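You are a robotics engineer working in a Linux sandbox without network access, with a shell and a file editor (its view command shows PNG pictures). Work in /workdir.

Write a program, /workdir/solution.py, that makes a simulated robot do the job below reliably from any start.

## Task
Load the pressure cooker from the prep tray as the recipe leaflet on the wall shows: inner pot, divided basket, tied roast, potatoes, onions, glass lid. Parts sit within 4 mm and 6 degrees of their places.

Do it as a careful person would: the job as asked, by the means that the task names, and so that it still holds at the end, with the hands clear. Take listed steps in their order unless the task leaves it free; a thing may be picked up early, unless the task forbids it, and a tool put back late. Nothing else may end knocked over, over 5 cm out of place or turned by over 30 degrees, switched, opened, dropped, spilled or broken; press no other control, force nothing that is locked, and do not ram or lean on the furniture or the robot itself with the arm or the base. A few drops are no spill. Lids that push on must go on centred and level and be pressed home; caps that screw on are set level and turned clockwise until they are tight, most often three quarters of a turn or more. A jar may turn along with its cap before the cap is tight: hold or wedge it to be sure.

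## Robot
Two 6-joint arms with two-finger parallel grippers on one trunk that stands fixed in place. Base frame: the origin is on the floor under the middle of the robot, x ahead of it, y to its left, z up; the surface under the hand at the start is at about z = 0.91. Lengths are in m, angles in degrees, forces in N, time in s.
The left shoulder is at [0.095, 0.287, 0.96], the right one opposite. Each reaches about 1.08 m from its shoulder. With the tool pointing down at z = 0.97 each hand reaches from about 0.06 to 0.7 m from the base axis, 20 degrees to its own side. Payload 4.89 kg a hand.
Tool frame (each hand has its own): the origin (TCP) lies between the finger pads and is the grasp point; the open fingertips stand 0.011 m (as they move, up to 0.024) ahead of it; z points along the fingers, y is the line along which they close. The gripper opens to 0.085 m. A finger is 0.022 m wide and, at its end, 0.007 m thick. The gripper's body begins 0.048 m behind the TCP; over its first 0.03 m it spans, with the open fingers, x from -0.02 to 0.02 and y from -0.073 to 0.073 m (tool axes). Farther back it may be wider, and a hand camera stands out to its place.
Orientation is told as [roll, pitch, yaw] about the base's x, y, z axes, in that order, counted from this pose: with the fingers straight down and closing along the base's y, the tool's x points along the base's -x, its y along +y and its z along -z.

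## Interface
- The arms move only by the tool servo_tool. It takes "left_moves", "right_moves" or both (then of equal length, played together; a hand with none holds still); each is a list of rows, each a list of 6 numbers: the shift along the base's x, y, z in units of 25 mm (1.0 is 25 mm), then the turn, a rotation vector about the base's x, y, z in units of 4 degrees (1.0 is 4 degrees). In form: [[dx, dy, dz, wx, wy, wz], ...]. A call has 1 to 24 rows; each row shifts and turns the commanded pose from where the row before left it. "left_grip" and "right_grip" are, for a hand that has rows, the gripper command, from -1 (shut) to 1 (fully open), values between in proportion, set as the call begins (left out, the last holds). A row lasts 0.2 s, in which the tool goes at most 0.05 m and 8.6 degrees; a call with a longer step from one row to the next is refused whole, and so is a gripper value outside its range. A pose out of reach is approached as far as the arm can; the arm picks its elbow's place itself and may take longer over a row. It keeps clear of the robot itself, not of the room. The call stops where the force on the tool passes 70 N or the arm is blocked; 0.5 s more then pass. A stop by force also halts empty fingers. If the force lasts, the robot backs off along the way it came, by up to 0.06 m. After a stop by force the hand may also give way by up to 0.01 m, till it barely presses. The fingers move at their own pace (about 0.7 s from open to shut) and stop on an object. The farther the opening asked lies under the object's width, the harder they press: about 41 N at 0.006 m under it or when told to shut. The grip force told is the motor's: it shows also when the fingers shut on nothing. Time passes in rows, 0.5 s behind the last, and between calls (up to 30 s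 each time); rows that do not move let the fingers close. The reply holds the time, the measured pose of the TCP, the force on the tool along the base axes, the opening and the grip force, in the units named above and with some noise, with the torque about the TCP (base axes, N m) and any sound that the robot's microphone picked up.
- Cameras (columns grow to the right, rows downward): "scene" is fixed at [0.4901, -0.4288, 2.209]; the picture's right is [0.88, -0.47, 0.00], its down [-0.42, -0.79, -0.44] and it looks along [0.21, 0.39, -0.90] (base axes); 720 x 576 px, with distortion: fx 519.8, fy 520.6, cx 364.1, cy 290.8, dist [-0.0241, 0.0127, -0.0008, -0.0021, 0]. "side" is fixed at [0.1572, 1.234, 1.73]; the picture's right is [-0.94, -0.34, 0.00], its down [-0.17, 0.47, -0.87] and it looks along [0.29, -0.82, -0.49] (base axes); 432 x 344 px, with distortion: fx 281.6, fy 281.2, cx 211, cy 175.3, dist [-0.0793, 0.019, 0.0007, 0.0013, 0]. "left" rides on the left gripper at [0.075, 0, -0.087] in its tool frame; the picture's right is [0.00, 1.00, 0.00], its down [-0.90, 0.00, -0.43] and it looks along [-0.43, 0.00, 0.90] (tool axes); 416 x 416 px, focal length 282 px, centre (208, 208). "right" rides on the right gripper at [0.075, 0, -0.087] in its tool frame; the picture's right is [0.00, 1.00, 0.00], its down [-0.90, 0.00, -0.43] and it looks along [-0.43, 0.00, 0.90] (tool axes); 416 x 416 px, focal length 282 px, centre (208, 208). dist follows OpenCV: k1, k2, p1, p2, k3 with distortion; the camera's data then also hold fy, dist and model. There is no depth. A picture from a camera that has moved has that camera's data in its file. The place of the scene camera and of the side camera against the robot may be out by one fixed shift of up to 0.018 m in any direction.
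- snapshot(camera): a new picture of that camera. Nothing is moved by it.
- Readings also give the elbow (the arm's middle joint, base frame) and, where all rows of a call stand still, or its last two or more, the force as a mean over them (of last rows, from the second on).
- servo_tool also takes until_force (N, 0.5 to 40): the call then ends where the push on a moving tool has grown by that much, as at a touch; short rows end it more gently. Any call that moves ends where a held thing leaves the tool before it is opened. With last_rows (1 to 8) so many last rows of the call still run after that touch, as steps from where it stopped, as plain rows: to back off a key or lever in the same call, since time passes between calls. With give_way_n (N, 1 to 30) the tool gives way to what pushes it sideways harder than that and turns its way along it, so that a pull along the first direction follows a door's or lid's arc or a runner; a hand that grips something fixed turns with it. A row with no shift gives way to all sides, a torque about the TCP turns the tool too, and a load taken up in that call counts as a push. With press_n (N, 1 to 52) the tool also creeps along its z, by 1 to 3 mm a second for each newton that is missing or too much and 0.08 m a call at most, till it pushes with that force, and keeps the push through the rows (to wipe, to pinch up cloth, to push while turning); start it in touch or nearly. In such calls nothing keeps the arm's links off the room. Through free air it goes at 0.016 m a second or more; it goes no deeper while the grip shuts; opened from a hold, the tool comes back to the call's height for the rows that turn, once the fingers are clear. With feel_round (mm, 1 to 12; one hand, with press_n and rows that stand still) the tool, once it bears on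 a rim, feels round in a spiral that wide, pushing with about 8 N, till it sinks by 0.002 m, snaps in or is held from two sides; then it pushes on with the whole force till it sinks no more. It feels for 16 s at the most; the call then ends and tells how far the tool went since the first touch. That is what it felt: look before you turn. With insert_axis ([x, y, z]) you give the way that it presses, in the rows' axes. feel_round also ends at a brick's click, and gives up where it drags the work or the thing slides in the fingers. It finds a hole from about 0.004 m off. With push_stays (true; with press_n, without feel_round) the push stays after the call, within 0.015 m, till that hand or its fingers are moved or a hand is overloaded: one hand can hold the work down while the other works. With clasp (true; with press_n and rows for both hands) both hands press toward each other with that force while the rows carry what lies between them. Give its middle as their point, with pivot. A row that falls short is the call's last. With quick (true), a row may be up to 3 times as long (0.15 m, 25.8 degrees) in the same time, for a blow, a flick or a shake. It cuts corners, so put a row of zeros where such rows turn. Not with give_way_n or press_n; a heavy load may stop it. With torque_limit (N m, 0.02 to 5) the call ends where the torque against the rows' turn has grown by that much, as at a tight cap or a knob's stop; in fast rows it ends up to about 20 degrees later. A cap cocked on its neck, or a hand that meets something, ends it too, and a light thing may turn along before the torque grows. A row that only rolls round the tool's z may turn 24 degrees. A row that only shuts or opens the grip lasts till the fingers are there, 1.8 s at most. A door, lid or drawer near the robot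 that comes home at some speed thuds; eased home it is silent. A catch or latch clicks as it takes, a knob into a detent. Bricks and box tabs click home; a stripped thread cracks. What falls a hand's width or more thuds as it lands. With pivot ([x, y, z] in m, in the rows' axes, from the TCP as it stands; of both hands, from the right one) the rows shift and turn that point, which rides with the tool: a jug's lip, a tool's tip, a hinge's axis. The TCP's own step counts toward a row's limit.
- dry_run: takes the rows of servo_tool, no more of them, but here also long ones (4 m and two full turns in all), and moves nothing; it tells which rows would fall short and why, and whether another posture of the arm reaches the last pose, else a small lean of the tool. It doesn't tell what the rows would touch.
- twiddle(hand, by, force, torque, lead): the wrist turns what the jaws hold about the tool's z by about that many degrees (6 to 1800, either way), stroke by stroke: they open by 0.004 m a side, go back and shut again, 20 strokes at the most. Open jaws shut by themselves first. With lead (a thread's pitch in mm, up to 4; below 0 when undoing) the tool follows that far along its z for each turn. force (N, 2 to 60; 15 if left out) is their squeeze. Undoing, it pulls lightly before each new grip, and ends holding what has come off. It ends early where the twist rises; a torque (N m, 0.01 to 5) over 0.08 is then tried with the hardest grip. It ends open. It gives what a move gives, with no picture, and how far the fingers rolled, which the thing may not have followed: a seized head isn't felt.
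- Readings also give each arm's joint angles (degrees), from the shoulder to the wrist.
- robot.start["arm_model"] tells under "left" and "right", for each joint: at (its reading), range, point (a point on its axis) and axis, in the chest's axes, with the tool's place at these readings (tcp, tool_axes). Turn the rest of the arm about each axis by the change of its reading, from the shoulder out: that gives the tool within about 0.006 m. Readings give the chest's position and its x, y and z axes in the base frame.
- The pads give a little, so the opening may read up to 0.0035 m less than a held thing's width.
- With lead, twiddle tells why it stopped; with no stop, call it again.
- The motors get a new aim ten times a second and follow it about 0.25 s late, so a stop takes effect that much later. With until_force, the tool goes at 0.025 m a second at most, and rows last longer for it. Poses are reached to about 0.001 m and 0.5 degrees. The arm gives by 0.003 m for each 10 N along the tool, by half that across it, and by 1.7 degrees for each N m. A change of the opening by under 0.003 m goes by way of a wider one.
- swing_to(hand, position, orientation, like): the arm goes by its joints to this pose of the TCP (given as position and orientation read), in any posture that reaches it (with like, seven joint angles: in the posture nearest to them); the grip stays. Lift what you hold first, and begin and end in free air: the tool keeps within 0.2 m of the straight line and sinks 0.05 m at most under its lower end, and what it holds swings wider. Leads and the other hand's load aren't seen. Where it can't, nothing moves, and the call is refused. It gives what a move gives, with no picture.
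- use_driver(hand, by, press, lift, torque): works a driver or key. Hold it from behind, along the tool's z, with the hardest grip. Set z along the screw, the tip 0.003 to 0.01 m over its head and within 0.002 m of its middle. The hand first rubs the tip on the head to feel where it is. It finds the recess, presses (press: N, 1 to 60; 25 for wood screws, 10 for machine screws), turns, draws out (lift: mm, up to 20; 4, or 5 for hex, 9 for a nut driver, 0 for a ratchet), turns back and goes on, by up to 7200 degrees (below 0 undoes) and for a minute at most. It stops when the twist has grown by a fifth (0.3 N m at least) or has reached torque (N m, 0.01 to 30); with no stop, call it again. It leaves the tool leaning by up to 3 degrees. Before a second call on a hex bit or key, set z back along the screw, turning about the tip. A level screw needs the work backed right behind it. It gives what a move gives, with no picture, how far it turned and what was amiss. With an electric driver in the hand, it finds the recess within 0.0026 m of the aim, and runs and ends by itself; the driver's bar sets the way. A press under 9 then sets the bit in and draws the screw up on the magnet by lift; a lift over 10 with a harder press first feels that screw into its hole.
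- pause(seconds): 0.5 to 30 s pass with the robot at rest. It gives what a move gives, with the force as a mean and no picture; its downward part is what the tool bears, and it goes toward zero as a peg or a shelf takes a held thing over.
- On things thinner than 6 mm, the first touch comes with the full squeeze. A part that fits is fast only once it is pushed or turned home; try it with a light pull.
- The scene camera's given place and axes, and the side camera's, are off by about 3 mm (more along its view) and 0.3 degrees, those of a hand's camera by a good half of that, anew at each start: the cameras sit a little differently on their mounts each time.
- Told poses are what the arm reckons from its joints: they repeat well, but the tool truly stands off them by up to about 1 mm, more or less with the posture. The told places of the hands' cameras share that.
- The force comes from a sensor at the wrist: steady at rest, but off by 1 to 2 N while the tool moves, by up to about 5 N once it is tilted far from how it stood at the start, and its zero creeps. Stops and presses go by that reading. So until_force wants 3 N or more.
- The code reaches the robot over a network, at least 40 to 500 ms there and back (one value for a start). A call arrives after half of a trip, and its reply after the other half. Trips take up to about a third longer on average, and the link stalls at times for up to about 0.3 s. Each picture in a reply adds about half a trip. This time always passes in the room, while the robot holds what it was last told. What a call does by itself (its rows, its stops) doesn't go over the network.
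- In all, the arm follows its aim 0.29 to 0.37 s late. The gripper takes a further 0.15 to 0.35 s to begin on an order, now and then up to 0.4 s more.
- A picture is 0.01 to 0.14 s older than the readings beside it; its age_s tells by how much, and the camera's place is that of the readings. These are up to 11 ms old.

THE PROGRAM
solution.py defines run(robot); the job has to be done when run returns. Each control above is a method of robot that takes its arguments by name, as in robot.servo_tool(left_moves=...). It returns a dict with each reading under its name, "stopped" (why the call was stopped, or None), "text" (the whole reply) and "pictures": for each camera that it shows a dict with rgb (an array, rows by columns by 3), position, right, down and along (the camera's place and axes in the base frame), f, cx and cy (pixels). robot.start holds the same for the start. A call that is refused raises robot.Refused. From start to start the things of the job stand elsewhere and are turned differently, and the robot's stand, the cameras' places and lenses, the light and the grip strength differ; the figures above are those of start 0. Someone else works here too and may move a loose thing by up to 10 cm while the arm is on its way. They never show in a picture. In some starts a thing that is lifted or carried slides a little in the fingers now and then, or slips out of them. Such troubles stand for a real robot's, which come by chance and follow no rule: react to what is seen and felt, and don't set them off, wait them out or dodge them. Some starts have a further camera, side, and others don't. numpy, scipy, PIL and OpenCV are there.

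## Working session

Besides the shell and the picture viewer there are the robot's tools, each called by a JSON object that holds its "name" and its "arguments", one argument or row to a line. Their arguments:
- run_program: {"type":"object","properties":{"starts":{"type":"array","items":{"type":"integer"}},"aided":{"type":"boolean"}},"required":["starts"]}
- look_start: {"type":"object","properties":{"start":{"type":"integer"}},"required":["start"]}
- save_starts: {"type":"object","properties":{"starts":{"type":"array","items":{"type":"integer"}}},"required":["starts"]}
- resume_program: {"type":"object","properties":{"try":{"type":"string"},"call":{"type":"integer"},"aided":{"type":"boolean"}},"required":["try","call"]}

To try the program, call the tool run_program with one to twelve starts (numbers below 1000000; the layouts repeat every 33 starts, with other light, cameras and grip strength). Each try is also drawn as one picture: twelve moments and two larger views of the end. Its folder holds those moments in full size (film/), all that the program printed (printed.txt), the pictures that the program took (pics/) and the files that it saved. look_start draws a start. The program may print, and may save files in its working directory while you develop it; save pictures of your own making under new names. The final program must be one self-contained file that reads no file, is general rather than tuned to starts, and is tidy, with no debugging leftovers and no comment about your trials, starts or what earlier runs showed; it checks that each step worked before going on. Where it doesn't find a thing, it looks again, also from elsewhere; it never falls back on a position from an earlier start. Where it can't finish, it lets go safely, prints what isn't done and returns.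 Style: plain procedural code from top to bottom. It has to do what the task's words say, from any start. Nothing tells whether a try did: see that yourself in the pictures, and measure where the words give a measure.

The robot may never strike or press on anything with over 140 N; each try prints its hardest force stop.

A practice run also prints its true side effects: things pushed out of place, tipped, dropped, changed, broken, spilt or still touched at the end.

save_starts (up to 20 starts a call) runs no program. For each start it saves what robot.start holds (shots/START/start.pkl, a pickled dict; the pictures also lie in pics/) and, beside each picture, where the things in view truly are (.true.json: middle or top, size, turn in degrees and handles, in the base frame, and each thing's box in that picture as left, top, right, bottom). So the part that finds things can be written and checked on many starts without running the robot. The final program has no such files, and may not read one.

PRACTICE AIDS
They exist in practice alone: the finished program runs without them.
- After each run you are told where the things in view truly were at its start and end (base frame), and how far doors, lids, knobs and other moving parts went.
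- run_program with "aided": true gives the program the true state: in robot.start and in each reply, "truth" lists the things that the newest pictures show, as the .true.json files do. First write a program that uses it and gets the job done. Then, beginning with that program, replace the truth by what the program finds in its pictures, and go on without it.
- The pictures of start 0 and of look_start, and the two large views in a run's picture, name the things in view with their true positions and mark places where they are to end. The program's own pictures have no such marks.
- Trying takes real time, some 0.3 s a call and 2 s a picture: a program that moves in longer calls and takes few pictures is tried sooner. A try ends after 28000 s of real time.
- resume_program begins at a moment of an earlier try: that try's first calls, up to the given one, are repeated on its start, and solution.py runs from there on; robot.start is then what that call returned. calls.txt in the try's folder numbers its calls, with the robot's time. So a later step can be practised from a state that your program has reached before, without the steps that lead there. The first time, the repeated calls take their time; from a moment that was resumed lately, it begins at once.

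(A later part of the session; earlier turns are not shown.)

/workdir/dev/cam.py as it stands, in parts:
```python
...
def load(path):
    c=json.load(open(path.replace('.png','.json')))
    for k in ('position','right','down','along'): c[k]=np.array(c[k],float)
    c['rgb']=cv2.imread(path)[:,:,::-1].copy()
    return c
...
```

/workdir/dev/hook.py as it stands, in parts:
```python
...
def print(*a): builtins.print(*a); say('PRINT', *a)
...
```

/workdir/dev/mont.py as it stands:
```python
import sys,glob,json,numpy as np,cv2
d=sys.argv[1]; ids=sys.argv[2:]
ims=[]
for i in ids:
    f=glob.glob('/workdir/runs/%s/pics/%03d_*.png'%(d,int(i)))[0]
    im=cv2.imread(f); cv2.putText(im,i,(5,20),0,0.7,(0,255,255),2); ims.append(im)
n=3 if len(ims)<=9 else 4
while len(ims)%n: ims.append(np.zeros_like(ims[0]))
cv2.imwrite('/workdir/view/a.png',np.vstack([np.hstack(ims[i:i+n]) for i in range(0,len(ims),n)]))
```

View /workdir/view/a.png

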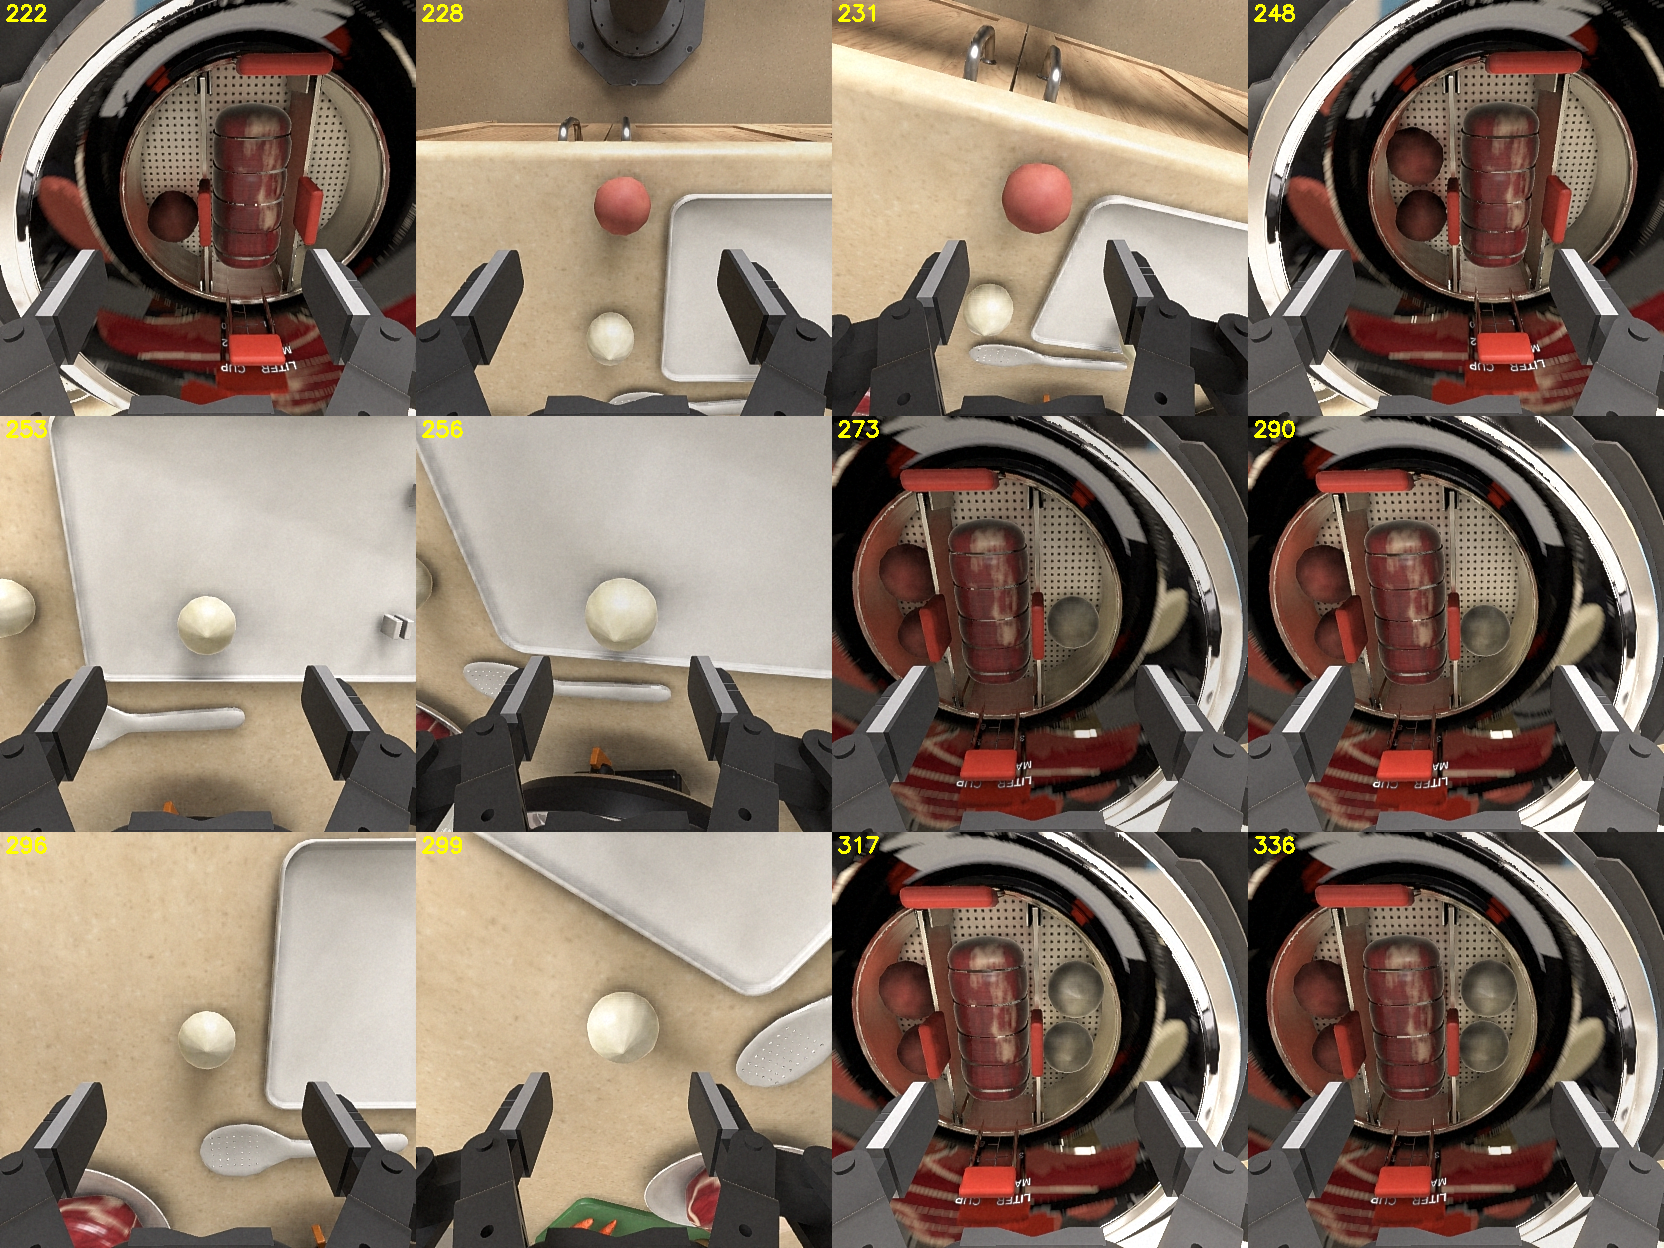

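```bash
cd /workdir && python3 dev/mont.py 049_start687 340 343 358 389 392 403; sed -n 286,356p runs/049_start687/calls.txt | tr '\n' ';'
```

```text
286 759.5 s servo_tool;287 765.2 s servo_tool;288 766.4 s servo_tool;289 768.2 s servo_tool;290 771.3 s servo_tool;291 771.7 s snapshot;292 774.2 s servo_tool;293 776.5 s servo_tool;294 776.7 s snapshot;295 778.9 s servo_tool;296 782.1 s servo_tool;297 782.4 s snapshot;298 784.9 s servo_tool;299 786.9 s servo_tool;300 788.7 s servo_tool;301 792.5 s servo_tool;302 794.9 s servo_tool;303 796.4 s servo_tool;304 798.0 s servo_tool;305 799.4 s servo_tool;306 800.9 s servo_tool;307 803.5 s servo_tool;308 805.1 s servo_tool;309 807.0 s servo_tool;310 808.8 s servo_tool;311 811.9 s servo_tool;312 812.2 s snapshot;313 814.7 s servo_tool;314 818.2 s servo_tool;315 820.1 s servo_tool;316 820.5 s snapshot;317 822.9 s servo_tool;318 824.5 s servo_tool;319 824.8 s snapshot;320 826.6 s servo_tool;321 829.9 s servo_tool;322 832.6 s servo_tool;323 834.8 s servo_tool;324 836.2 s servo_tool;325 839.1 s servo_tool;326 843.3 s servo_tool;327 848.7 s servo_tool;328 850.6 s servo_tool;329 853.0 s servo_tool;330 854.5 s servo_tool;331 856.1 s servo_tool;332 858.0 s servo_tool;333 860.6 s servo_tool;334 866.3 s servo_tool;335 872.1 s servo_tool;336 874.6 s servo_tool;337 877.2 s servo_tool;338 879.2 s servo_tool;339 882.0 s servo_tool;340 883.8 s servo_tool;341 884.1 s snapshot;342 886.9 s servo_tool;343 888.5 s servo_tool;344 888.8 s snapshot;345 890.6 s servo_tool;346 894.0 s servo_tool;347 896.6 s servo_tool;348 899.0 s servo_tool;349 900.4 s servo_tool;350 902.7 s servo_tool;351 905.3 s servo_tool;352 907.3 s servo_tool;353 910.1 s servo_tool;354 911.8 s servo_tool;355 912.0 s snapshot;356 915.9 s servo_tool;
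```

View /workdir/view/a.png

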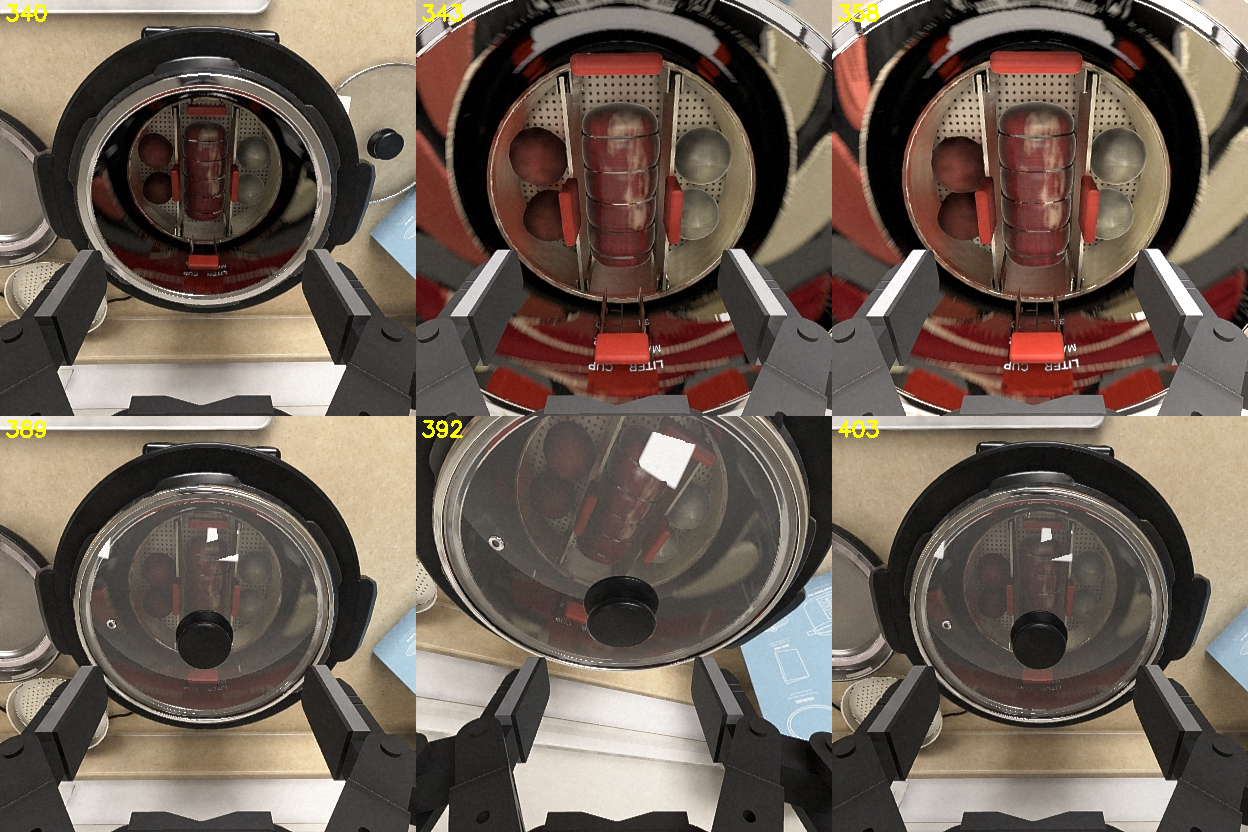

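```bash
cd /workdir && cat > dev/err.py <<'EOF'
# errors from the told end positions; lines: start meatx meaty | pot | basket yaw | div | div | roast yaw | 4 veg | lid yaw
import sys,numpy as np
c,s=np.cos(np.radians(-2)),np.sin(np.radians(-2))
for l in open(sys.argv[1]):
    g=[list(map(float,p.split())) for p in l.split('|')]
    m=np.array(g[0][1:])+[157,-5.5]; out=[]
    for n,v in zip('pot bask div div roast v v v v lid'.split(),g[1:]):
        d=np.array(v[:2])-m; p=np.array([c*d[0]+s*d[1],-s*d[0]+c*d[1]])
        if n=='div': p[1]-=35*np.sign(p[1])
        if n=='v': p-=np.sign(p)*[25,64]
        t='%s %.1f'%(n,np.hypot(*p))+('(%.0f,%.0f)'%tuple(p) if np.hypot(*p)>2.7 else '')
        if len(v)>2: t+=' y%d'%((v[2]+2+45)%90-45)
        out.append(t+('!' if np.hypot(*p)>4 else ''))
    print(int(g[0][0]),' | '.join(out))
EOF
cat > dev/049.txt <<'EOF'
670 558 265.5|715 259|715 259 88|714 224|716 294|714 259 178|738 195|743 322|687 196|690 324|715 259 -91
675 608 415.3|765 409|766 409 -92|766 444|764 373|766 407 -2|788 343|743 474|736 345|793 470|765 409 -93
676 608 65.3|764 61|764 61 88|766 95|762 25|765 60 -4|788 -4|794 123|735 -1|742 127|764 61 -92
677 608 365.3|764 360|765 360 -92|766 395|764 325|765 361 -4|789 295|792 422|737 295|743 425|764 360 -93
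678 658 215.3|814 210|815 209 88|816 244|813 175|815 209 -5|838 143|843 272|785 147|791 274|814 210 -93
680 608 165.3|765 159|765 160 -93|764 125|766 196|765 162 -5|787 96|793 222|737 98|743 226|765 159 -92
685 658 115.3|815 110|815 110 -94|818 144|814 76|815 109 174|836 44|794 174|784 48|846 171|815 110 -94
686 608 365.3|766 360|765 360 -92|767 396|765 326|765 360 177|790 296|793 423|738 298|743 425|766 360 -93
687 608 465.3|764 459|766 459 -92|764 424|766 495|766 459 -2|790 394|794 520|745 399|742 524|764 459 -92
688 558 415.5|714 410|715 410 -91|714 376|716 445|715 410 -4|738 347|742 474|688 348|691 474|714 410 -92
689 558 365.5|714 360|715 360 -92|717 395|714 325|714 360 -2|739 297|743 424|686 297|692 425|714 360 -92
691 608 315.3|765 311|766 309 -93|767 345|763 274|765 309 -3|789 245|794 371|736 248|744 374|765 311 -94
EOF
python3 dev/err.py dev/049.txt
python3 - <<'EOF'
import glob,pickle
for d in sorted(glob.glob('/workdir/runs/04[26]_*')):
    try: L=pickle.load(open(d+'/log.pkl','rb'))
    except Exception as e: print(d,e); continue
    out=[(i,x.get('centre'),{k:v for k,v in x.items() if k in('joint','slid','value','opening','q')}) for i,e in enumerate(L) for x in e['truth'] if 'sensor' in x['name']]
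    print(d[-14:],len(L),[(o[0],o[1][2]) for o in out])
print([x for e in L for x in e['truth'] if 'sensor' in x['name']][:1])
print([x for e in L for x in e['truth'] if 'pressure cooker'==x['name']][:1])
EOF
```

```text
670 pot 1.0 | bask 1.0 y0 | div 1.0 | div 1.0 | roast 1.4 y0 | v 0.3 | v 1.3 | v 1.2 | v 2.4 | lid 1.0 y1
675 pot 0.8 | bask 1.3 y0 | div 0.8 | div 1.8 | roast 3.0(1,-3) y0 | v 2.0 | v 1.0 | v 2.5 | v 3.0(1,-3) | lid 0.8 y-1
676 pot 1.6 | bask 1.6 y0 | div 0.3 | div 1.8 | roast 0.2 y-2 | v 1.1 | v 1.8 | v 3.6(-3,2) | v 2.4 | lid 1.6 y0
677 pot 1.0 | bask 0.2 y0 | div 0.3 | div 0.3 | roast 1.2 y-2 | v 1.2 | v 0.9 | v 1.9 | v 0.8 | lid 1.0 y-1
678 pot 1.0 | bask 0.8 y0 | div 0.8 | div 0.8 | roast 0.8 y-3 | v 2.0 | v 1.2 | v 2.8(-3,0) | v 1.4 | lid 1.0 y-1
680 pot 0.8 | bask 0.2 y-1 | div 0.3 | div 1.2 | roast 2.2 y-3 | v 1.3 | v 1.2 | v 1.5 | v 1.6 | lid 0.8 y0
685 pot 0.2 | bask 0.2 y-2 | div 1.9 | div 1.2 | roast 0.8 y-4 | v 2.0 | v 1.9 | v 4.0(-4,1) | v 4.2(4,-2)! | lid 0.2 y-2
686 pot 1.0 | bask 0.2 y0 | div 1.4 | div 1.7 | roast 0.2 y-1 | v 2.5 | v 0.8 | v 1.3 | v 0.8 | lid 1.0 y-1
687 pot 1.3 | bask 1.3 y0 | div 0.9 | div 0.3 | roast 1.3 y0 | v 2.4 | v 3.4(2,-3) | v 7.6(7,3)! | v 0.7 | lid 1.3 y0
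688 pot 1.0 | bask 0.0 y1 | div 1.0 | div 0.2 | roast 0.0 y-2 | v 1.9 | v 0.9 | v 1.1 | v 1.5 | lid 1.0 y0
689 pot 1.0 | bask 0.0 y0 | div 0.8 | div 0.2 | roast 1.0 y0 | v 2.2 | v 1.2 | v 1.8 | v 0.3 | lid 1.0 y0
691 pot 1.2 | bask 1.3 y-1 | div 0.8 | div 1.1 | roast 0.8 y-1 | v 1.2 | v 2.6 | v 2.2 | v 1.9 | lid 1.2 y-2
s/042_start100 59 [(5, 0.994), (18, 0.99), (20, 0.99), (21, 0.99), (22, 0.99), (23, 0.99), (24, 0.99), (25, 0.99), (26, 0.99), (27, 0.99), (29, 0.99), (30, 0.99), (31, 0.99), (32, 0.99), (33, 0.99), (34, 0.99), (35, 0.99), (38, 0.99), (41, 0.99), (42, 0.99), (45, 0.99), (48, 0.99), (49, 0.99), (50, 0.99), (51, 0.99), (52, 0.99), (53, 0.99), (54, 0.99), (55, 0.99), (56, 0.99), (57, 0.99), (58, 0.99)]
s/042_start103 54 [(5, 0.994), (9, 0.99), (10, 0.99), (13, 0.99), (14, 0.99), (15, 0.99), (16, 0.99), (19, 0.99), (22, 0.99), (26, 0.99), (27, 0.99), (30, 0.99), (31, 0.99), (34, 0.99), (35, 0.99), (38, 0.99), (39, 0.99), (42, 0.99), (43, 0.99), (44, 0.99), (45, 0.99), (46, 0.99), (48, 0.99), (49, 0.99), (50, 0.99), (51, 0.99), (52, 0.99), (53, 0.99)]
s/042_start107 57 [(15, 0.99), (16, 0.99), (19, 0.99), (22, 0.99), (26, 0.99), (27, 0.99), (32, 0.99), (37, 0.99), (38, 0.99), (39, 0.99), (44, 0.99), (49, 0.99), (51, 0.99), (53, 0.99), (55, 0.99)]
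s/042_start111 68 [(5, 0.994), (15, 0.99), (16, 0.99), (17, 0.99), (20, 0.99), (21, 0.99), (22, 0.99), (23, 0.99), (24, 0.99), (25, 0.99), (28, 0.99), (31, 0.99), (34, 0.99), (38, 0.99), (39, 0.99), (42, 0.99), (45, 0.99), (46, 0.99), (47, 0.99), (50, 0.99), (51, 0.99), (54, 0.99), (57, 0.99), (58, 0.99), (59, 0.99), (60, 0.99), (61, 0.99), (62, 0.99), (64, 0.99), (65, 0.99), (66, 0.99), (67, 0.99)]
s/042_start113 64 [(11, 0.99), (13, 0.99), (14, 0.99), (15, 0.99), (17, 0.99), (18, 0.99), (20, 0.99), (24, 0.99), (28, 0.99), (29, 0.99), (34, 0.99), (39, 0.99), (40, 0.99), (45, 0.99), (46, 0.99), (54, 0.99), (55, 0.99), (56, 0.99), (59, 0.99), (60, 0.99), (61, 0.99), (62, 0.99)]
s/042_start120 70 [(15, 0.99), (16, 0.99), (19, 0.99), (22, 0.99), (26, 0.99), (30, 0.99), (31, 0.99), (36, 0.99), (41, 0.99), (42, 0.99), (47, 0.99), (48, 0.99), (53, 0.99), (54, 0.99), (55, 0.99), (56, 0.99), (57, 0.99), (58, 0.99), (62, 0.99), (63, 0.99), (64, 0.99), (65, 0.99), (66, 0.99), (68, 0.99)]
ns/042_start19 62 [(5, 0.994), (10, 0.99), (11, 0.99), (14, 0.99), (15, 0.99), (16, 0.99), (17, 0.99), (18, 0.99), (19, 0.99), (20, 0.99), (21, 0.99), (22, 0.99), (23, 0.99), (24, 0.99), (25, 0.99), (26, 0.99), (27, 0.99), (28, 0.99), (29, 0.99), (30, 0.99), (33, 0.99), (34, 0.99), (40, 0.99), (41, 0.99), (42, 0.99), (43, 0.99), (44, 0.99), (45, 0.99), (46, 0.99), (49, 0.99), (52, 0.99), (53, 0.99), (54, 0.99), (55, 0.99), (56, 0.99), (57, 0.99), (58, 0.99), (59, 0.99), (60, 0.99), (61, 0.99)]
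ns/042_start22 52 [(5, 0.994)]
ns/042_start32 54 [(5, 0.994), (9, 0.99), (10, 0.99), (11, 0.99), (14, 0.99), (15, 0.99), (16, 0.99), (19, 0.99), (22, 0.99), (26, 0.99), (27, 0.99), (30, 0.99), (31, 0.99), (32, 0.99), (33, 0.99), (36, 0.99), (37, 0.99), (38, 0.99), (41, 0.99), (44, 0.99), (45, 0.99), (46, 0.99), (47, 0.99), (48, 0.99), (49, 0.99), (50, 0.99), (51, 0.99), (52, 0.99), (53, 0.99)]
ns/042_start80 61 [(17, 0.99), (18, 0.99), (21, 0.99), (24, 0.99), (28, 0.99), (29, 0.99), (34, 0.99), (39, 0.99), (40, 0.99), (45, 0.99), (50, 0.99), (51, 0.99), (52, 0.99), (56, 0.99), (57, 0.99), (59, 0.99)]
s/046_start330 56 [(5, 0.994)]
s/046_start336 52 [(14, 0.99), (15, 0.99), (16, 0.99), (18, 0.99), (19, 0.99), (21, 0.99), (25, 0.99), (26, 0.99), (31, 0.99), (32, 0.99), (35, 0.99), (38, 0.99), (39, 0.99), (42, 0.99), (43, 0.99), (44, 0.99), (46, 0.99), (47, 0.99), (48, 0.99), (50, 0.99)]
s/046_start360 47 [(22, 0.99), (23, 0.99), (26, 0.99), (29, 0.99), (33, 0.99), (34, 0.99), (35, 0.99)]
[{'name': 'pot sensor', 'centre': [0.866, 0.26, 0.99], 'moves': 'slides', 'axis': [0.0, 0.0, -1.0], 'now': 0.004, 'shut_open': [0.0, 0.004]}]
[{'name': 'pressure cooker', 'centre': [0.865, 0.26, 1.031], 'size': [0.352, 0.312, 0.243], 'yaw': -92.0, 'tilt': 0, 'foot_top_z': [0.91, 1.153], 'handles': [[0.872, 0.425, 1.132], [0.86, 0.095, 1.132]]}]
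```

```bash
cd /workdir && for s in 675 685 676; do echo == $s; for f in runs/049_start$s/pics/*_left.json; do python3 -c "
import json,sys
j=json.load(open('$f')); print('$f'[-13:-10], '%.2f,%.2f,%.2f'%tuple(j['position']),end='; ')"; done; echo; done; cat dev/h2.py; cat dev/hook.py
```

```text
== 675
000 0.34,0.38,1.37; 006 0.35,0.72,1.49; 008 0.36,0.44,1.49; 011 0.36,0.16,1.49; 024 0.64,0.41,1.40; 026 0.43,0.76,1.37; 032 0.33,0.68,1.24; 037 0.35,0.68,1.13; 064 0.64,0.41,1.40; 079 0.64,0.41,1.40; 083 0.42,0.39,1.25; 086 0.37,0.32,1.20; 110 0.64,0.41,1.40; 113 0.68,0.41,1.26; 130 0.68,0.41,1.26; 135 0.41,0.25,1.17; 138 0.39,0.26,1.15; 158 0.68,0.41,1.26; 163 0.41,0.21,1.17; 166 0.39,0.21,1.15; 184 0.68,0.41,1.26; 187 0.64,0.41,1.40; 190 0.68,0.41,1.26; 207 0.68,0.41,1.26; 211 0.41,0.14,1.16; 213 0.39,0.14,1.11; 222 0.39,0.13,1.04; 229 0.69,0.41,1.25; 243 0.41,0.14,1.16; 245 0.39,0.13,1.11; 254 0.39,0.13,1.04; 260 0.69,0.41,1.25; 274 0.41,0.13,1.15; 276 0.39,0.13,1.11; 284 0.39,0.13,1.04; 291 0.69,0.41,1.25; 304 0.41,0.14,1.16; 306 0.39,0.13,1.11; 314 0.39,0.13,1.04; 322 0.68,0.41,1.26; 326 0.41,0.14,1.15; 328 0.39,0.13,1.11; 336 0.39,0.13,1.04; 343 0.69,0.41,1.25; 353 0.68,0.41,1.26; 370 0.68,0.41,1.26; 387 0.68,0.41,1.26; 391 0.34,0.05,1.14; 394 0.31,0.03,1.07; 411 0.68,0.38,1.26; 416 0.41,-0.17,1.14; 419 0.38,-0.17,1.08; 436 0.68,0.38,1.26; 441 0.45,-0.02,1.14; 444 0.43,0.03,1.07; 461 0.68,0.45,1.26; 466 0.31,-0.12,1.14; 469 0.28,-0.12,1.08; 487 0.68,0.45,1.26; 506 0.68,0.45,1.26; 524 0.68,0.45,1.26; 527 0.64,0.41,1.40; 531 0.68,0.41,1.26; 546 0.68,0.41,1.26; 561 0.68,0.41,1.26; 577 0.68,0.41,1.26; 581 0.58,0.62,1.20; 584 0.63,0.65,1.07; 607 0.64,0.41,1.40; 
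== 685
000 0.38,0.14,1.31; 007 0.35,0.72,1.49; 009 0.35,0.44,1.49; 012 0.35,0.16,1.49; 025 0.65,0.14,1.38; 027 0.47,0.46,1.37; 033 0.38,0.39,1.24; 038 0.40,0.39,1.14; 066 0.65,0.14,1.38; 081 0.65,0.14,1.38; 097 0.65,0.14,1.38; 112 0.65,0.14,1.38; 115 0.44,0.18,1.25; 119 0.39,0.11,1.20; 140 0.65,0.14,1.38; 155 0.65,0.14,1.38; 158 0.72,0.12,1.25; 175 0.72,0.12,1.25; 179 0.46,-0.04,1.17; 182 0.43,-0.04,1.15; 200 0.72,0.12,1.25; 205 0.46,-0.08,1.17; 208 0.42,-0.08,1.14; 225 0.72,0.12,1.25; 230 0.47,-0.14,1.16; 232 0.45,-0.14,1.11; 240 0.45,-0.14,1.04; 247 0.73,0.12,1.24; 256 0.72,0.12,1.25; 285 0.45,-0.14,1.14; 288 0.42,-0.16,1.07; 304 0.72,0.09,1.25; 321 0.72,0.08,1.25; 352 0.45,-0.14,1.14; 355 0.42,-0.14,1.08; 373 0.72,0.09,1.25; 391 0.72,0.09,1.25; 410 0.72,0.09,1.25; 429 0.72,0.08,1.25; 448 0.72,0.08,1.25; 478 0.45,-0.14,1.14; 482 0.42,-0.11,1.07; 498 0.73,0.15,1.25; 529 0.45,-0.14,1.14; 532 0.42,-0.14,1.08; 548 0.73,0.15,1.25; 567 0.73,0.15,1.25; 570 0.65,0.14,1.38; 573 0.72,0.12,1.25; 577 0.63,0.33,1.20; 580 0.67,0.34,1.07; 603 0.65,0.14,1.38; 
== 676
000 0.30,0.11,1.40; 007 0.36,0.72,1.49; 009 0.36,0.44,1.49; 012 0.36,0.16,1.49; 026 0.61,0.09,1.39; 029 0.42,0.41,1.37; 034 0.33,0.34,1.24; 039 0.35,0.34,1.13; 066 0.61,0.09,1.39; 082 0.61,0.09,1.39; 097 0.61,0.09,1.39; 100 0.40,0.14,1.25; 104 0.35,0.08,1.20; 110 0.40,0.14,1.25; 113 0.35,0.08,1.20; 119 0.40,0.14,1.25; 123 0.35,0.08,1.20; 129 0.40,0.14,1.25; 132 0.35,0.08,1.20; 153 0.61,0.09,1.39; 168 0.61,0.09,1.39; 171 0.68,0.06,1.26; 187 0.68,0.06,1.26; 192 0.41,-0.10,1.17; 195 0.39,-0.10,1.15; 214 0.68,0.06,1.26; 218 0.41,-0.14,1.17; 221 0.38,-0.14,1.15; 240 0.68,0.06,1.26; 244 0.41,-0.21,1.16; 247 0.39,-0.21,1.11; 253 0.39,-0.21,1.04; 260 0.69,0.06,1.25; 268 0.68,0.06,1.26; 298 0.39,-0.16,1.14; 301 0.36,-0.18,1.07; 318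 0.67,0.03,1.25; 335 0.67,0.03,1.25; 365 0.39,-0.16,1.14; 369 0.36,-0.16,1.08; 387 0.67,0.03,1.25; 417 0.39,-0.16,1.14; 420 0.36,-0.13,1.07; 437 0.68,0.10,1.26; 454 0.68,0.10,1.26; 477 0.68,0.10,1.26; 507 0.39,-0.16,1.14; 511 0.36,-0.16,1.08; 526 0.68,0.10,1.26; 543 0.68,0.10,1.26; 560 0.68,0.10,1.26; 563 0.61,0.09,1.39; 566 0.68,0.06,1.26; 570 0.58,0.28,1.20; 573 0.63,0.30,1.07; 596 0.61,0.09,1.39; 599 0.63,-0.00,1.32; 610 0.61,0.09,1.39; 
import sys; sys.path.insert(0,'/workdir/dev')
from lm import *
from st import hand
import sol; from sol import *
import os
np.set_printoptions(precision=1,suppress=True,linewidth=200)
MOUNT=pickle.load(open('/workdir/dev/mounts.pkl','rb'))
WID={'survey':.085,'panel':.085,'cooker':.085,'pot':.085,'pot pre':.04,'pot placed':.085,'basket':.085,'basket pre':.035,'basket placed':.085,'divider':.085,'divider pre':.03,'divider placed':.085,'roast':.085,'roast pre':.085,'roast placed':.085,'veg':.085,'veg pre':.062,'veg placed':.085,'lid':.085,'lid pre':.065,'lid placed':.085}
def V(e):
    p,R=hand(e['pic'])
    if 'mount' in e: v=make_view(e['pic'],p,R,e['now'][e['cam']+'_gripper_width'],e['mount'],e['counter'])
    else: v=make_view(e['pic'],p,R,WID.get(e['tag'],{'basket':.008,'divider':.008,'roast':.056,'veg':.045,'lid':.045}.get(e['tag'].split()[0],0.013)),np.array(MOUNT.get((e['run'],e['cam']),np.zeros(3))),np.zeros(3))
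    v.rgb=e['pic']['rgb']; return v
TRUE = {'cooker': ('pressure cooker', .121), 'inner pot': ('inner pot', .083), 'basket': ('roasting basket', -.065), 'divider': ('basket divider', -.041),
        'roast': ('tied roast', 0), 'potato': ('red potato', 0), 'onion': ('white onion', 0), 'lid': ('glass lid', -.0245)}
def T(e,th):
    n,dz=TRUE[th.name]
    return [SimpleNamespace(place=np.array(x['centre'])+dz*UP,yaw=axis_yaw(x['yaw']+(0 if th is ROAST else 90)),turn=rpy(0,0,axis_yaw(x['yaw']+(0 if th is ROAST else 90))),tilt=x['tilt'],raw=x) for x in e['truth'] if x['name']==n]
def draw(v,model,place,turn,sc=2,crop=None,g=0.7,im=None):
    if im is None: im=cv2.resize((255*(v.rgb/255.)**g*(0.6+0.4*v.free[...,None])).astype(np.uint8),None,fx=sc,fy=sc,interpolation=cv2.INTER_CUBIC)
    A=[]
    for part in model:
        u,n=trace(part,v,place[None],turn.as_matrix()[None]); A.append(u[0])
        for q in u[0]: cv2.circle(im,(int((q[0]+.5)*sc*4),int((q[1]+.5)*sc*4)),4,(0,255,0),-1,shift=2)
    if crop:
        A=np.vstack(A); c=np.clip(((A.max(0)+A.min(0))/2*sc).astype(int),crop//2,416*sc-crop//2); im=im[c[1]-crop//2:c[1]+crop//2,c[0]-crop//2:c[0]+crop//2]
    return im


# ======== dev hook (logging only)
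import builtins, inspect, io, pickle, traceback, time
np.set_printoptions(precision=1, suppress=True, linewidth=220)
BUF = io.StringIO(); LOG = []; H = SimpleNamespace(calls=0, truth=[], job=None, c=None)
def say(*a): builtins.print(*a, file=BUF)
def print(*a): builtins.print(*a); say('PRINT', *a)
TRUE = {'cooker': ('pressure cooker', .121), 'inner pot': ('inner pot', .083), 'basket': ('roasting basket', -.065), 'divider': ('basket divider', -.041),
        'roast': ('tied roast', 0), 'potato': ('red potato', 0), 'onion': ('white onion', 0), 'lid': ('glass lid', -.0245)}
def callers(n=3):
    f = [s.function for s in inspect.stack(0) if not s.function.startswith(('_', '<')) and s.function not in ('callers', 'run', 'work_at')]
    f = f[:next((i for i, x in enumerate(f) if x not in globals()), len(f))]
    return '<'.join(f[:n])
class Spy:
    def __init__(s, r): s.r = r; s.start = r.start; s.Refused = r.Refused
    def __getattr__(s, k):
        def _f(**kw):
            H.calls += 1; out = getattr(s.r, k)(**kw)
            if k == 'snapshot':
                t = out.get('truth', []); H.truth = t if isinstance(t, list) else t['things']; cam = kw['camera']; j = H.job
                LOG.append(dict(tag=callers(5), call=H.calls, cam=cam, pic=dict(out['pictures'][cam]), truth=H.truth, now={a: b for a, b in j.now.items() if a not in ('pictures', 'truth', 'arm_model')}, mount=j.mounts.get(cam), counter=j.counter.get(cam)))
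                for x in H.truth:
                    if x['name'] == 'pressure cooker' and H.c is None: H.c = at(x['centre'], 0)
            return out
        return _f
def mm(v): return str(np.round(np.array(v) * 1000, 1).tolist()).replace(' ', '')
def _wrap(name, after):
    f = globals()[name]
    def _g(*a, **k):
        try: out = f(*a, **k)
        except Mishap as e:
            if name == 'servo': say('   #%d MISHAP' % H.calls, callers(), str(e)[:60], _state(a[0], a[1]))
            raise
        after(out, *a, **k); return out
    globals()[name] = _g
def _state(j, h):
    r = j.now; return 't%.0f p%s o%s F%s w%.4f g%.0f %s' % (r['time_s'], mm(r[h + '_position'] - (H.c if H.c is not None else 0)), r[h + '_orientation'], r[h + '_force'], r[h + '_gripper_width'], r[h + '_grip_force'], [l for l in r['text'].split('\n') if 'hud' in l or 'ound:' in l] or '')
def _fit(out, model, views, *a, **k):
    c = callers()
    if c.startswith('search'): return
    th = [t for t in (COOKER, POT, BASKET, DIVIDER, ROAST, POTATO, ONION, LID) if t.model is model or t is BASKET and (model is LOADED_BASKET or model is COVERED_BASKET) or t is ROAST and model is LOADED_ROAST or t is POT and model is HELD_POT or t is LID and model[0] is LID.model[1]]
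    if th: _report(c, th[0], out, ' last %.2f' % match(model, views[-1:], out.place, out.turn)[0] if len(views) > 1 else '')
def _report(c, th, out, extra=''):
    n, dz = TRUE[th.name]; t = sorted([x for x in H.truth if x['name'] == n], key=lambda x: gap(x['centre'], out.place))
    s = '   #%d %s %s score %.2f%s' % (H.calls, c, th.name, out.score, extra)
    if t:
        t = t[0]; s += ' err %s' % mm(out.place - t['centre'] - dz * UP) + (' yaw %.1f' % axis_yaw(out.yaw - t['yaw'] - (0 if th is ROAST else 90)) if len(th.twists) > 2 else '')
        s += ' TRUE %s y%d t%d' % (mm(np.array(t['centre']) - (H.c if H.c is not None else 0)), t['yaw'], t['tilt'])
    say(s)
_wrap('refine', _fit)
_wrap('centring', lambda out, *a: say('   centring', mm(out[0]), '%.1f' % out[1]))
_wrap('look_closely', lambda out, j, h, th, g, a: _report('close ' + h, th, out) if out else say('   #%d close: no' % H.calls, th.name, g.round(2).tolist()))
_wrap('servo', lambda out, j, h, *a, **k: out and say('   #%d touch' % H.calls, callers(), _state(j, h)))
_wrap('squeeze', lambda out, j, th: say('   #%d shut' % H.calls, _state(j, j.hand)))
_wrap('survey', lambda out, j: say('#%d survey' % H.calls, {k: [p[:2].round(2).tolist() for p in v] for k, v in j.leads.items()}, {k: mm(v) for k, v in j.mounts.items()}))
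_wrap('press_down', lambda out, j, rows: say('   press', len(rows), _state(j, 'left')))
_wrap('see_vegetables', lambda out, j, side: [_report('veg', POTATO if side < 0 else ONION, f, ' rel %s' % mm(j.basket.turn.inv().apply(f.place - j.basket.place)[:2])) for f in out])
_wrap('roast_roll', lambda out, a, b: say('   ROLL', out, 'ncc %.2f' % max(marbling(b, x / 1000, out) @ marbling(a) for x in range(-4, 5)), 'along', mm([a.along, b.along])))
_wrap('vent_spin', lambda out, *a: say('   vent', out))
_wrap('free_yaw', lambda out, *a: say('   yaw', out))
_release = release
def release(job, *a): say('   #%d release' % H.calls, callers(), _state(job, job.hand)); _release(job, *a)
_work_at, _survey, _run = work_at, survey, run
def work_at(job, name, *a): say('#%d STEP' % H.calls, name, 't%.0f' % job.now['time_s']); return _work_at(job, name, *a)
def survey(job): H.job = job; _survey(job)
def run(robot):
    try: _run(Spy(robot))
    except Exception: print(traceback.format_exc())
    finally: pickle.dump(LOG, open('log.pkl', 'wb')); open('notes.txt', 'w').write(BUF.getvalue())
```

```bash
cd /workdir && python3 dev/mont.py 049_start675 130 158 184 190 207 222 229 260 291 322 343 353
```

```text
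(no output)
```

View /workdir/view/a.png

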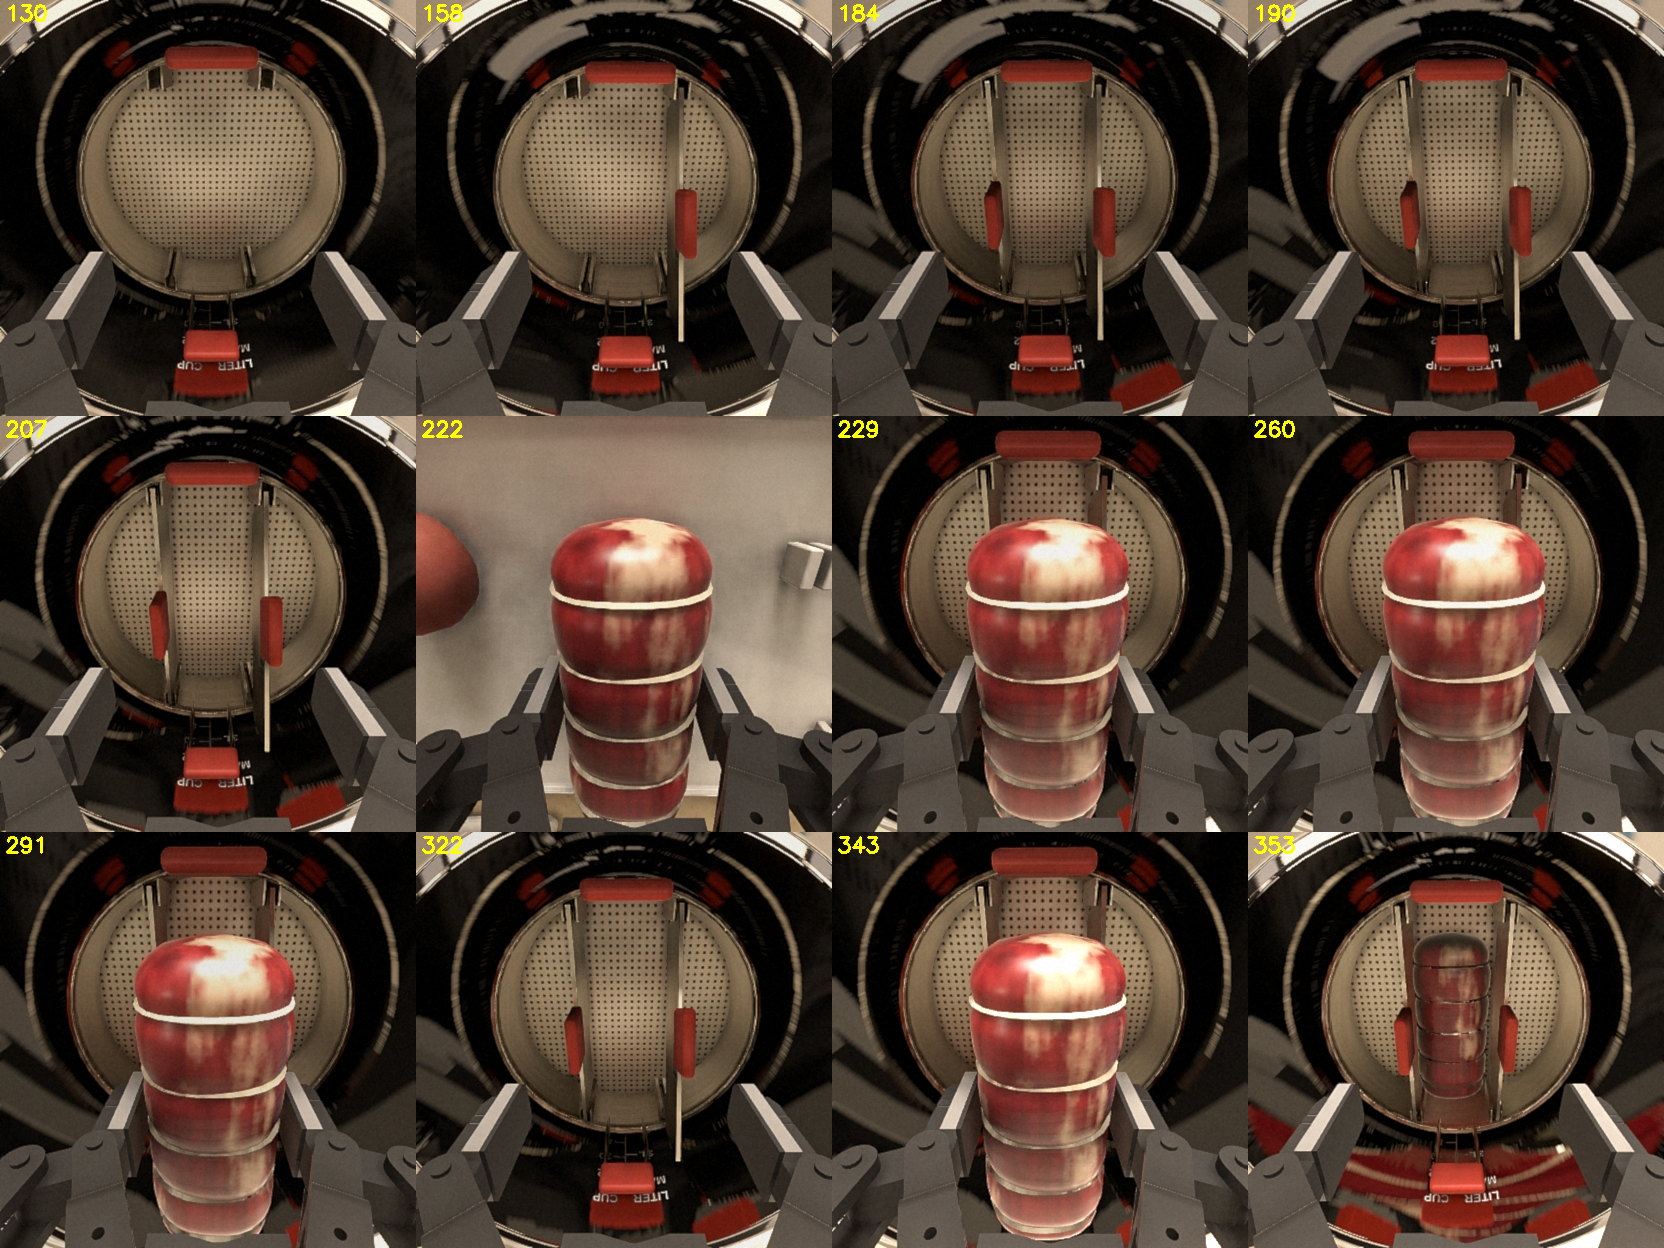

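```bash
cd /workdir && sed -n 108,165p runs/049_start675/calls.txt | tr '\n' ';'; echo; cat dev/x8.py; cat dev/n.sh; cat dev/lm.py | head -40; grep -n "def hand" -A12 dev/st.py
```

```text
108 254.7 s servo_tool;109 256.2 s servo_tool;110 256.3 s snapshot;111 257.7 s servo_tool;112 260.6 s servo_tool;113 262.1 s servo_tool;114 264.0 s servo_tool;115 268.4 s servo_tool;116 273.1 s servo_tool;117 276.2 s servo_tool;118 280.2 s servo_tool;119 281.9 s servo_tool;120 283.1 s servo_tool;121 284.1 s servo_tool;122 285.6 s servo_tool;123 287.9 s servo_tool;124 289.6 s servo_tool;125 290.7 s servo_tool;126 292.5 s servo_tool;127 295.4 s servo_tool;128 295.5 s snapshot;129 297.6 s servo_tool;130 301.7 s servo_tool;131 303.8 s servo_tool;132 303.9 s snapshot;133 305.5 s servo_tool;134 307.0 s servo_tool;135 307.1 s snapshot;136 308.5 s servo_tool;137 311.4 s servo_tool;138 312.8 s servo_tool;139 314.7 s servo_tool;140 319.2 s servo_tool;141 323.9 s servo_tool;142 327.0 s servo_tool;143 332.5 s servo_tool;144 333.6 s servo_tool;145 334.8 s servo_tool;146 337.1 s servo_tool;147 339.2 s servo_tool;148 340.3 s servo_tool;149 342.0 s servo_tool;150 344.9 s servo_tool;151 345.0 s snapshot;152 347.1 s servo_tool;153 348.9 s servo_tool;154 349.1 s snapshot;155 350.8 s servo_tool;156 353.7 s servo_tool;157 353.8 s snapshot;158 356.0 s servo_tool;159 357.8 s servo_tool;160 359.2 s servo_tool;161 362.7 s servo_tool;162 364.8 s servo_tool;163 365.9 s servo_tool;164 367.5 s servo_tool;165 368.6 s servo_tool;

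def run(robot):
    job = SimpleNamespace(robot=robot, now=robot.start, hand='left', hold=None)
    job.turns = {hand: rpy(*job.now[hand + '_orientation']) for hand in SHOULDERS}
    def see(tag):
        t = robot.snapshot(camera='left')['truth']; t = t if isinstance(t, list) else t['things']; r = job.now
        print(tag, r['left_position'], r['left_orientation'], r['left_force'], r['left_gripper_width'], r['left_grip_force'],
              [(x['centre'], x['yaw'], x['tilt']) for x in t if 'basket' in x['name']])
    see('start')
    for k in range(4):
        s = lower(job, 'left', pose(job, 'left')[0] - 0.02 * UP); see('down %.3f' % s)
        if s > 0.005: break
#!/bin/bash
# n.sh RUN from-step to-step
sed -n "/STEP $2/,/STEP ${3:-zzz}/p" /workdir/runs/$1/notes.txt | grep -v "survey {" | sed 's/release release</rel /; s/touch move</touch /; s/, /,/g; s/^  *//' | cut -c1-${W:-150}
import sys,pickle,cv2,numpy as np,glob
def logs(run): 
    out=[]
    for f in sorted(glob.glob(f'/workdir/runs/{run}*/log.pkl')):
        for e in pickle.load(open(f,'rb')):
            e['run']=f.split('/')[-2]; c=e['pic']
            for k in ('position','right','down','along'): c[k]=np.array(c[k],float)
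            out.append(e)
    return out
def mont(ims,cols,sc=1,out='/workdir/view/a.png',labels=None,flip=True):
    r=[]
    for i,im in enumerate(ims):
        im=np.ascontiguousarray(im[::-1,::-1,::-1] if flip else im[:,:,::-1]); im=cv2.resize(im,None,fx=sc,fy=sc,interpolation=cv2.INTER_CUBIC if sc>1 else cv2.INTER_AREA)
        if labels: cv2.putText(im,labels[i],(3,im.shape[0]-5),0,0.45,(0,255,255),1)
        r.append(im)
    H=max(i.shape[0] for i in r); W=max(i.shape[1] for i in r)
    r=[np.pad(i,((0,H-i.shape[0]),(0,W-i.shape[1]),(0,0))) for i in r]
    while len(r)%cols: r.append(r[0]*0)
    cv2.imwrite(out,np.vstack([np.hstack(r[i:i+cols]) for i in range(0,len(r),cols)]))
if __name__=='__main__':
    E=logs(sys.argv[1]); sc=float(sys.argv[2]); cols=int(sys.argv[3]); keys=sys.argv[4:]
    E=[e for e in E if e['tag'] in keys or str(e['call']) in keys]
    mont([e['pic']['rgb'] for e in E],cols,sc,labels=[f"{e['run'][9:]} {e['call']} {e['tag']}" for e in E])
4:def hand(c):
5-    ex=np.array([0.9026,0,0.4305]); M=np.array([c['down'],c['right'],c['along']]).T@np.array([ex,[0,1,0],[0.4305,0,-0.9026]])
6-    R=Rot.from_matrix(M); return c['position']-R.apply(CAM),R
7-if __name__=='__main__':
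8-  E=logs(sys.argv[1]); last=None; pre,name=sys.argv[2:4]
9-  C={e['run']:np.array([t for t in e['truth'] if t['name']=='pressure cooker'][0]['centre'])*[1,1,0] for e in E if e['tag']=='cooker'}
10-  for e in E:
11-    if e['tag'].split()[0]==pre and e['tag'].split()[-1] in sys.argv[4:]:
12-        p,R=hand(e['pic']); v=[t for t in e['truth'] if t['name']==name]
13-        if not v: continue
14-        v=min(v,key=lambda t:np.linalg.norm(t['centre']-p))
15-        if e['run']!=last: print('\n',e['run'][9:],end=' '); last=e['run']
16-        k=e['tag'].split()[-1]; I=lambda a:str(np.round(np.array(a)*1000).astype(int).tolist()).replace(' ','')
```

```bash
cd /workdir && cat dev/sol.py dev/x8.py > solution.py
```

```text
(no output)
```

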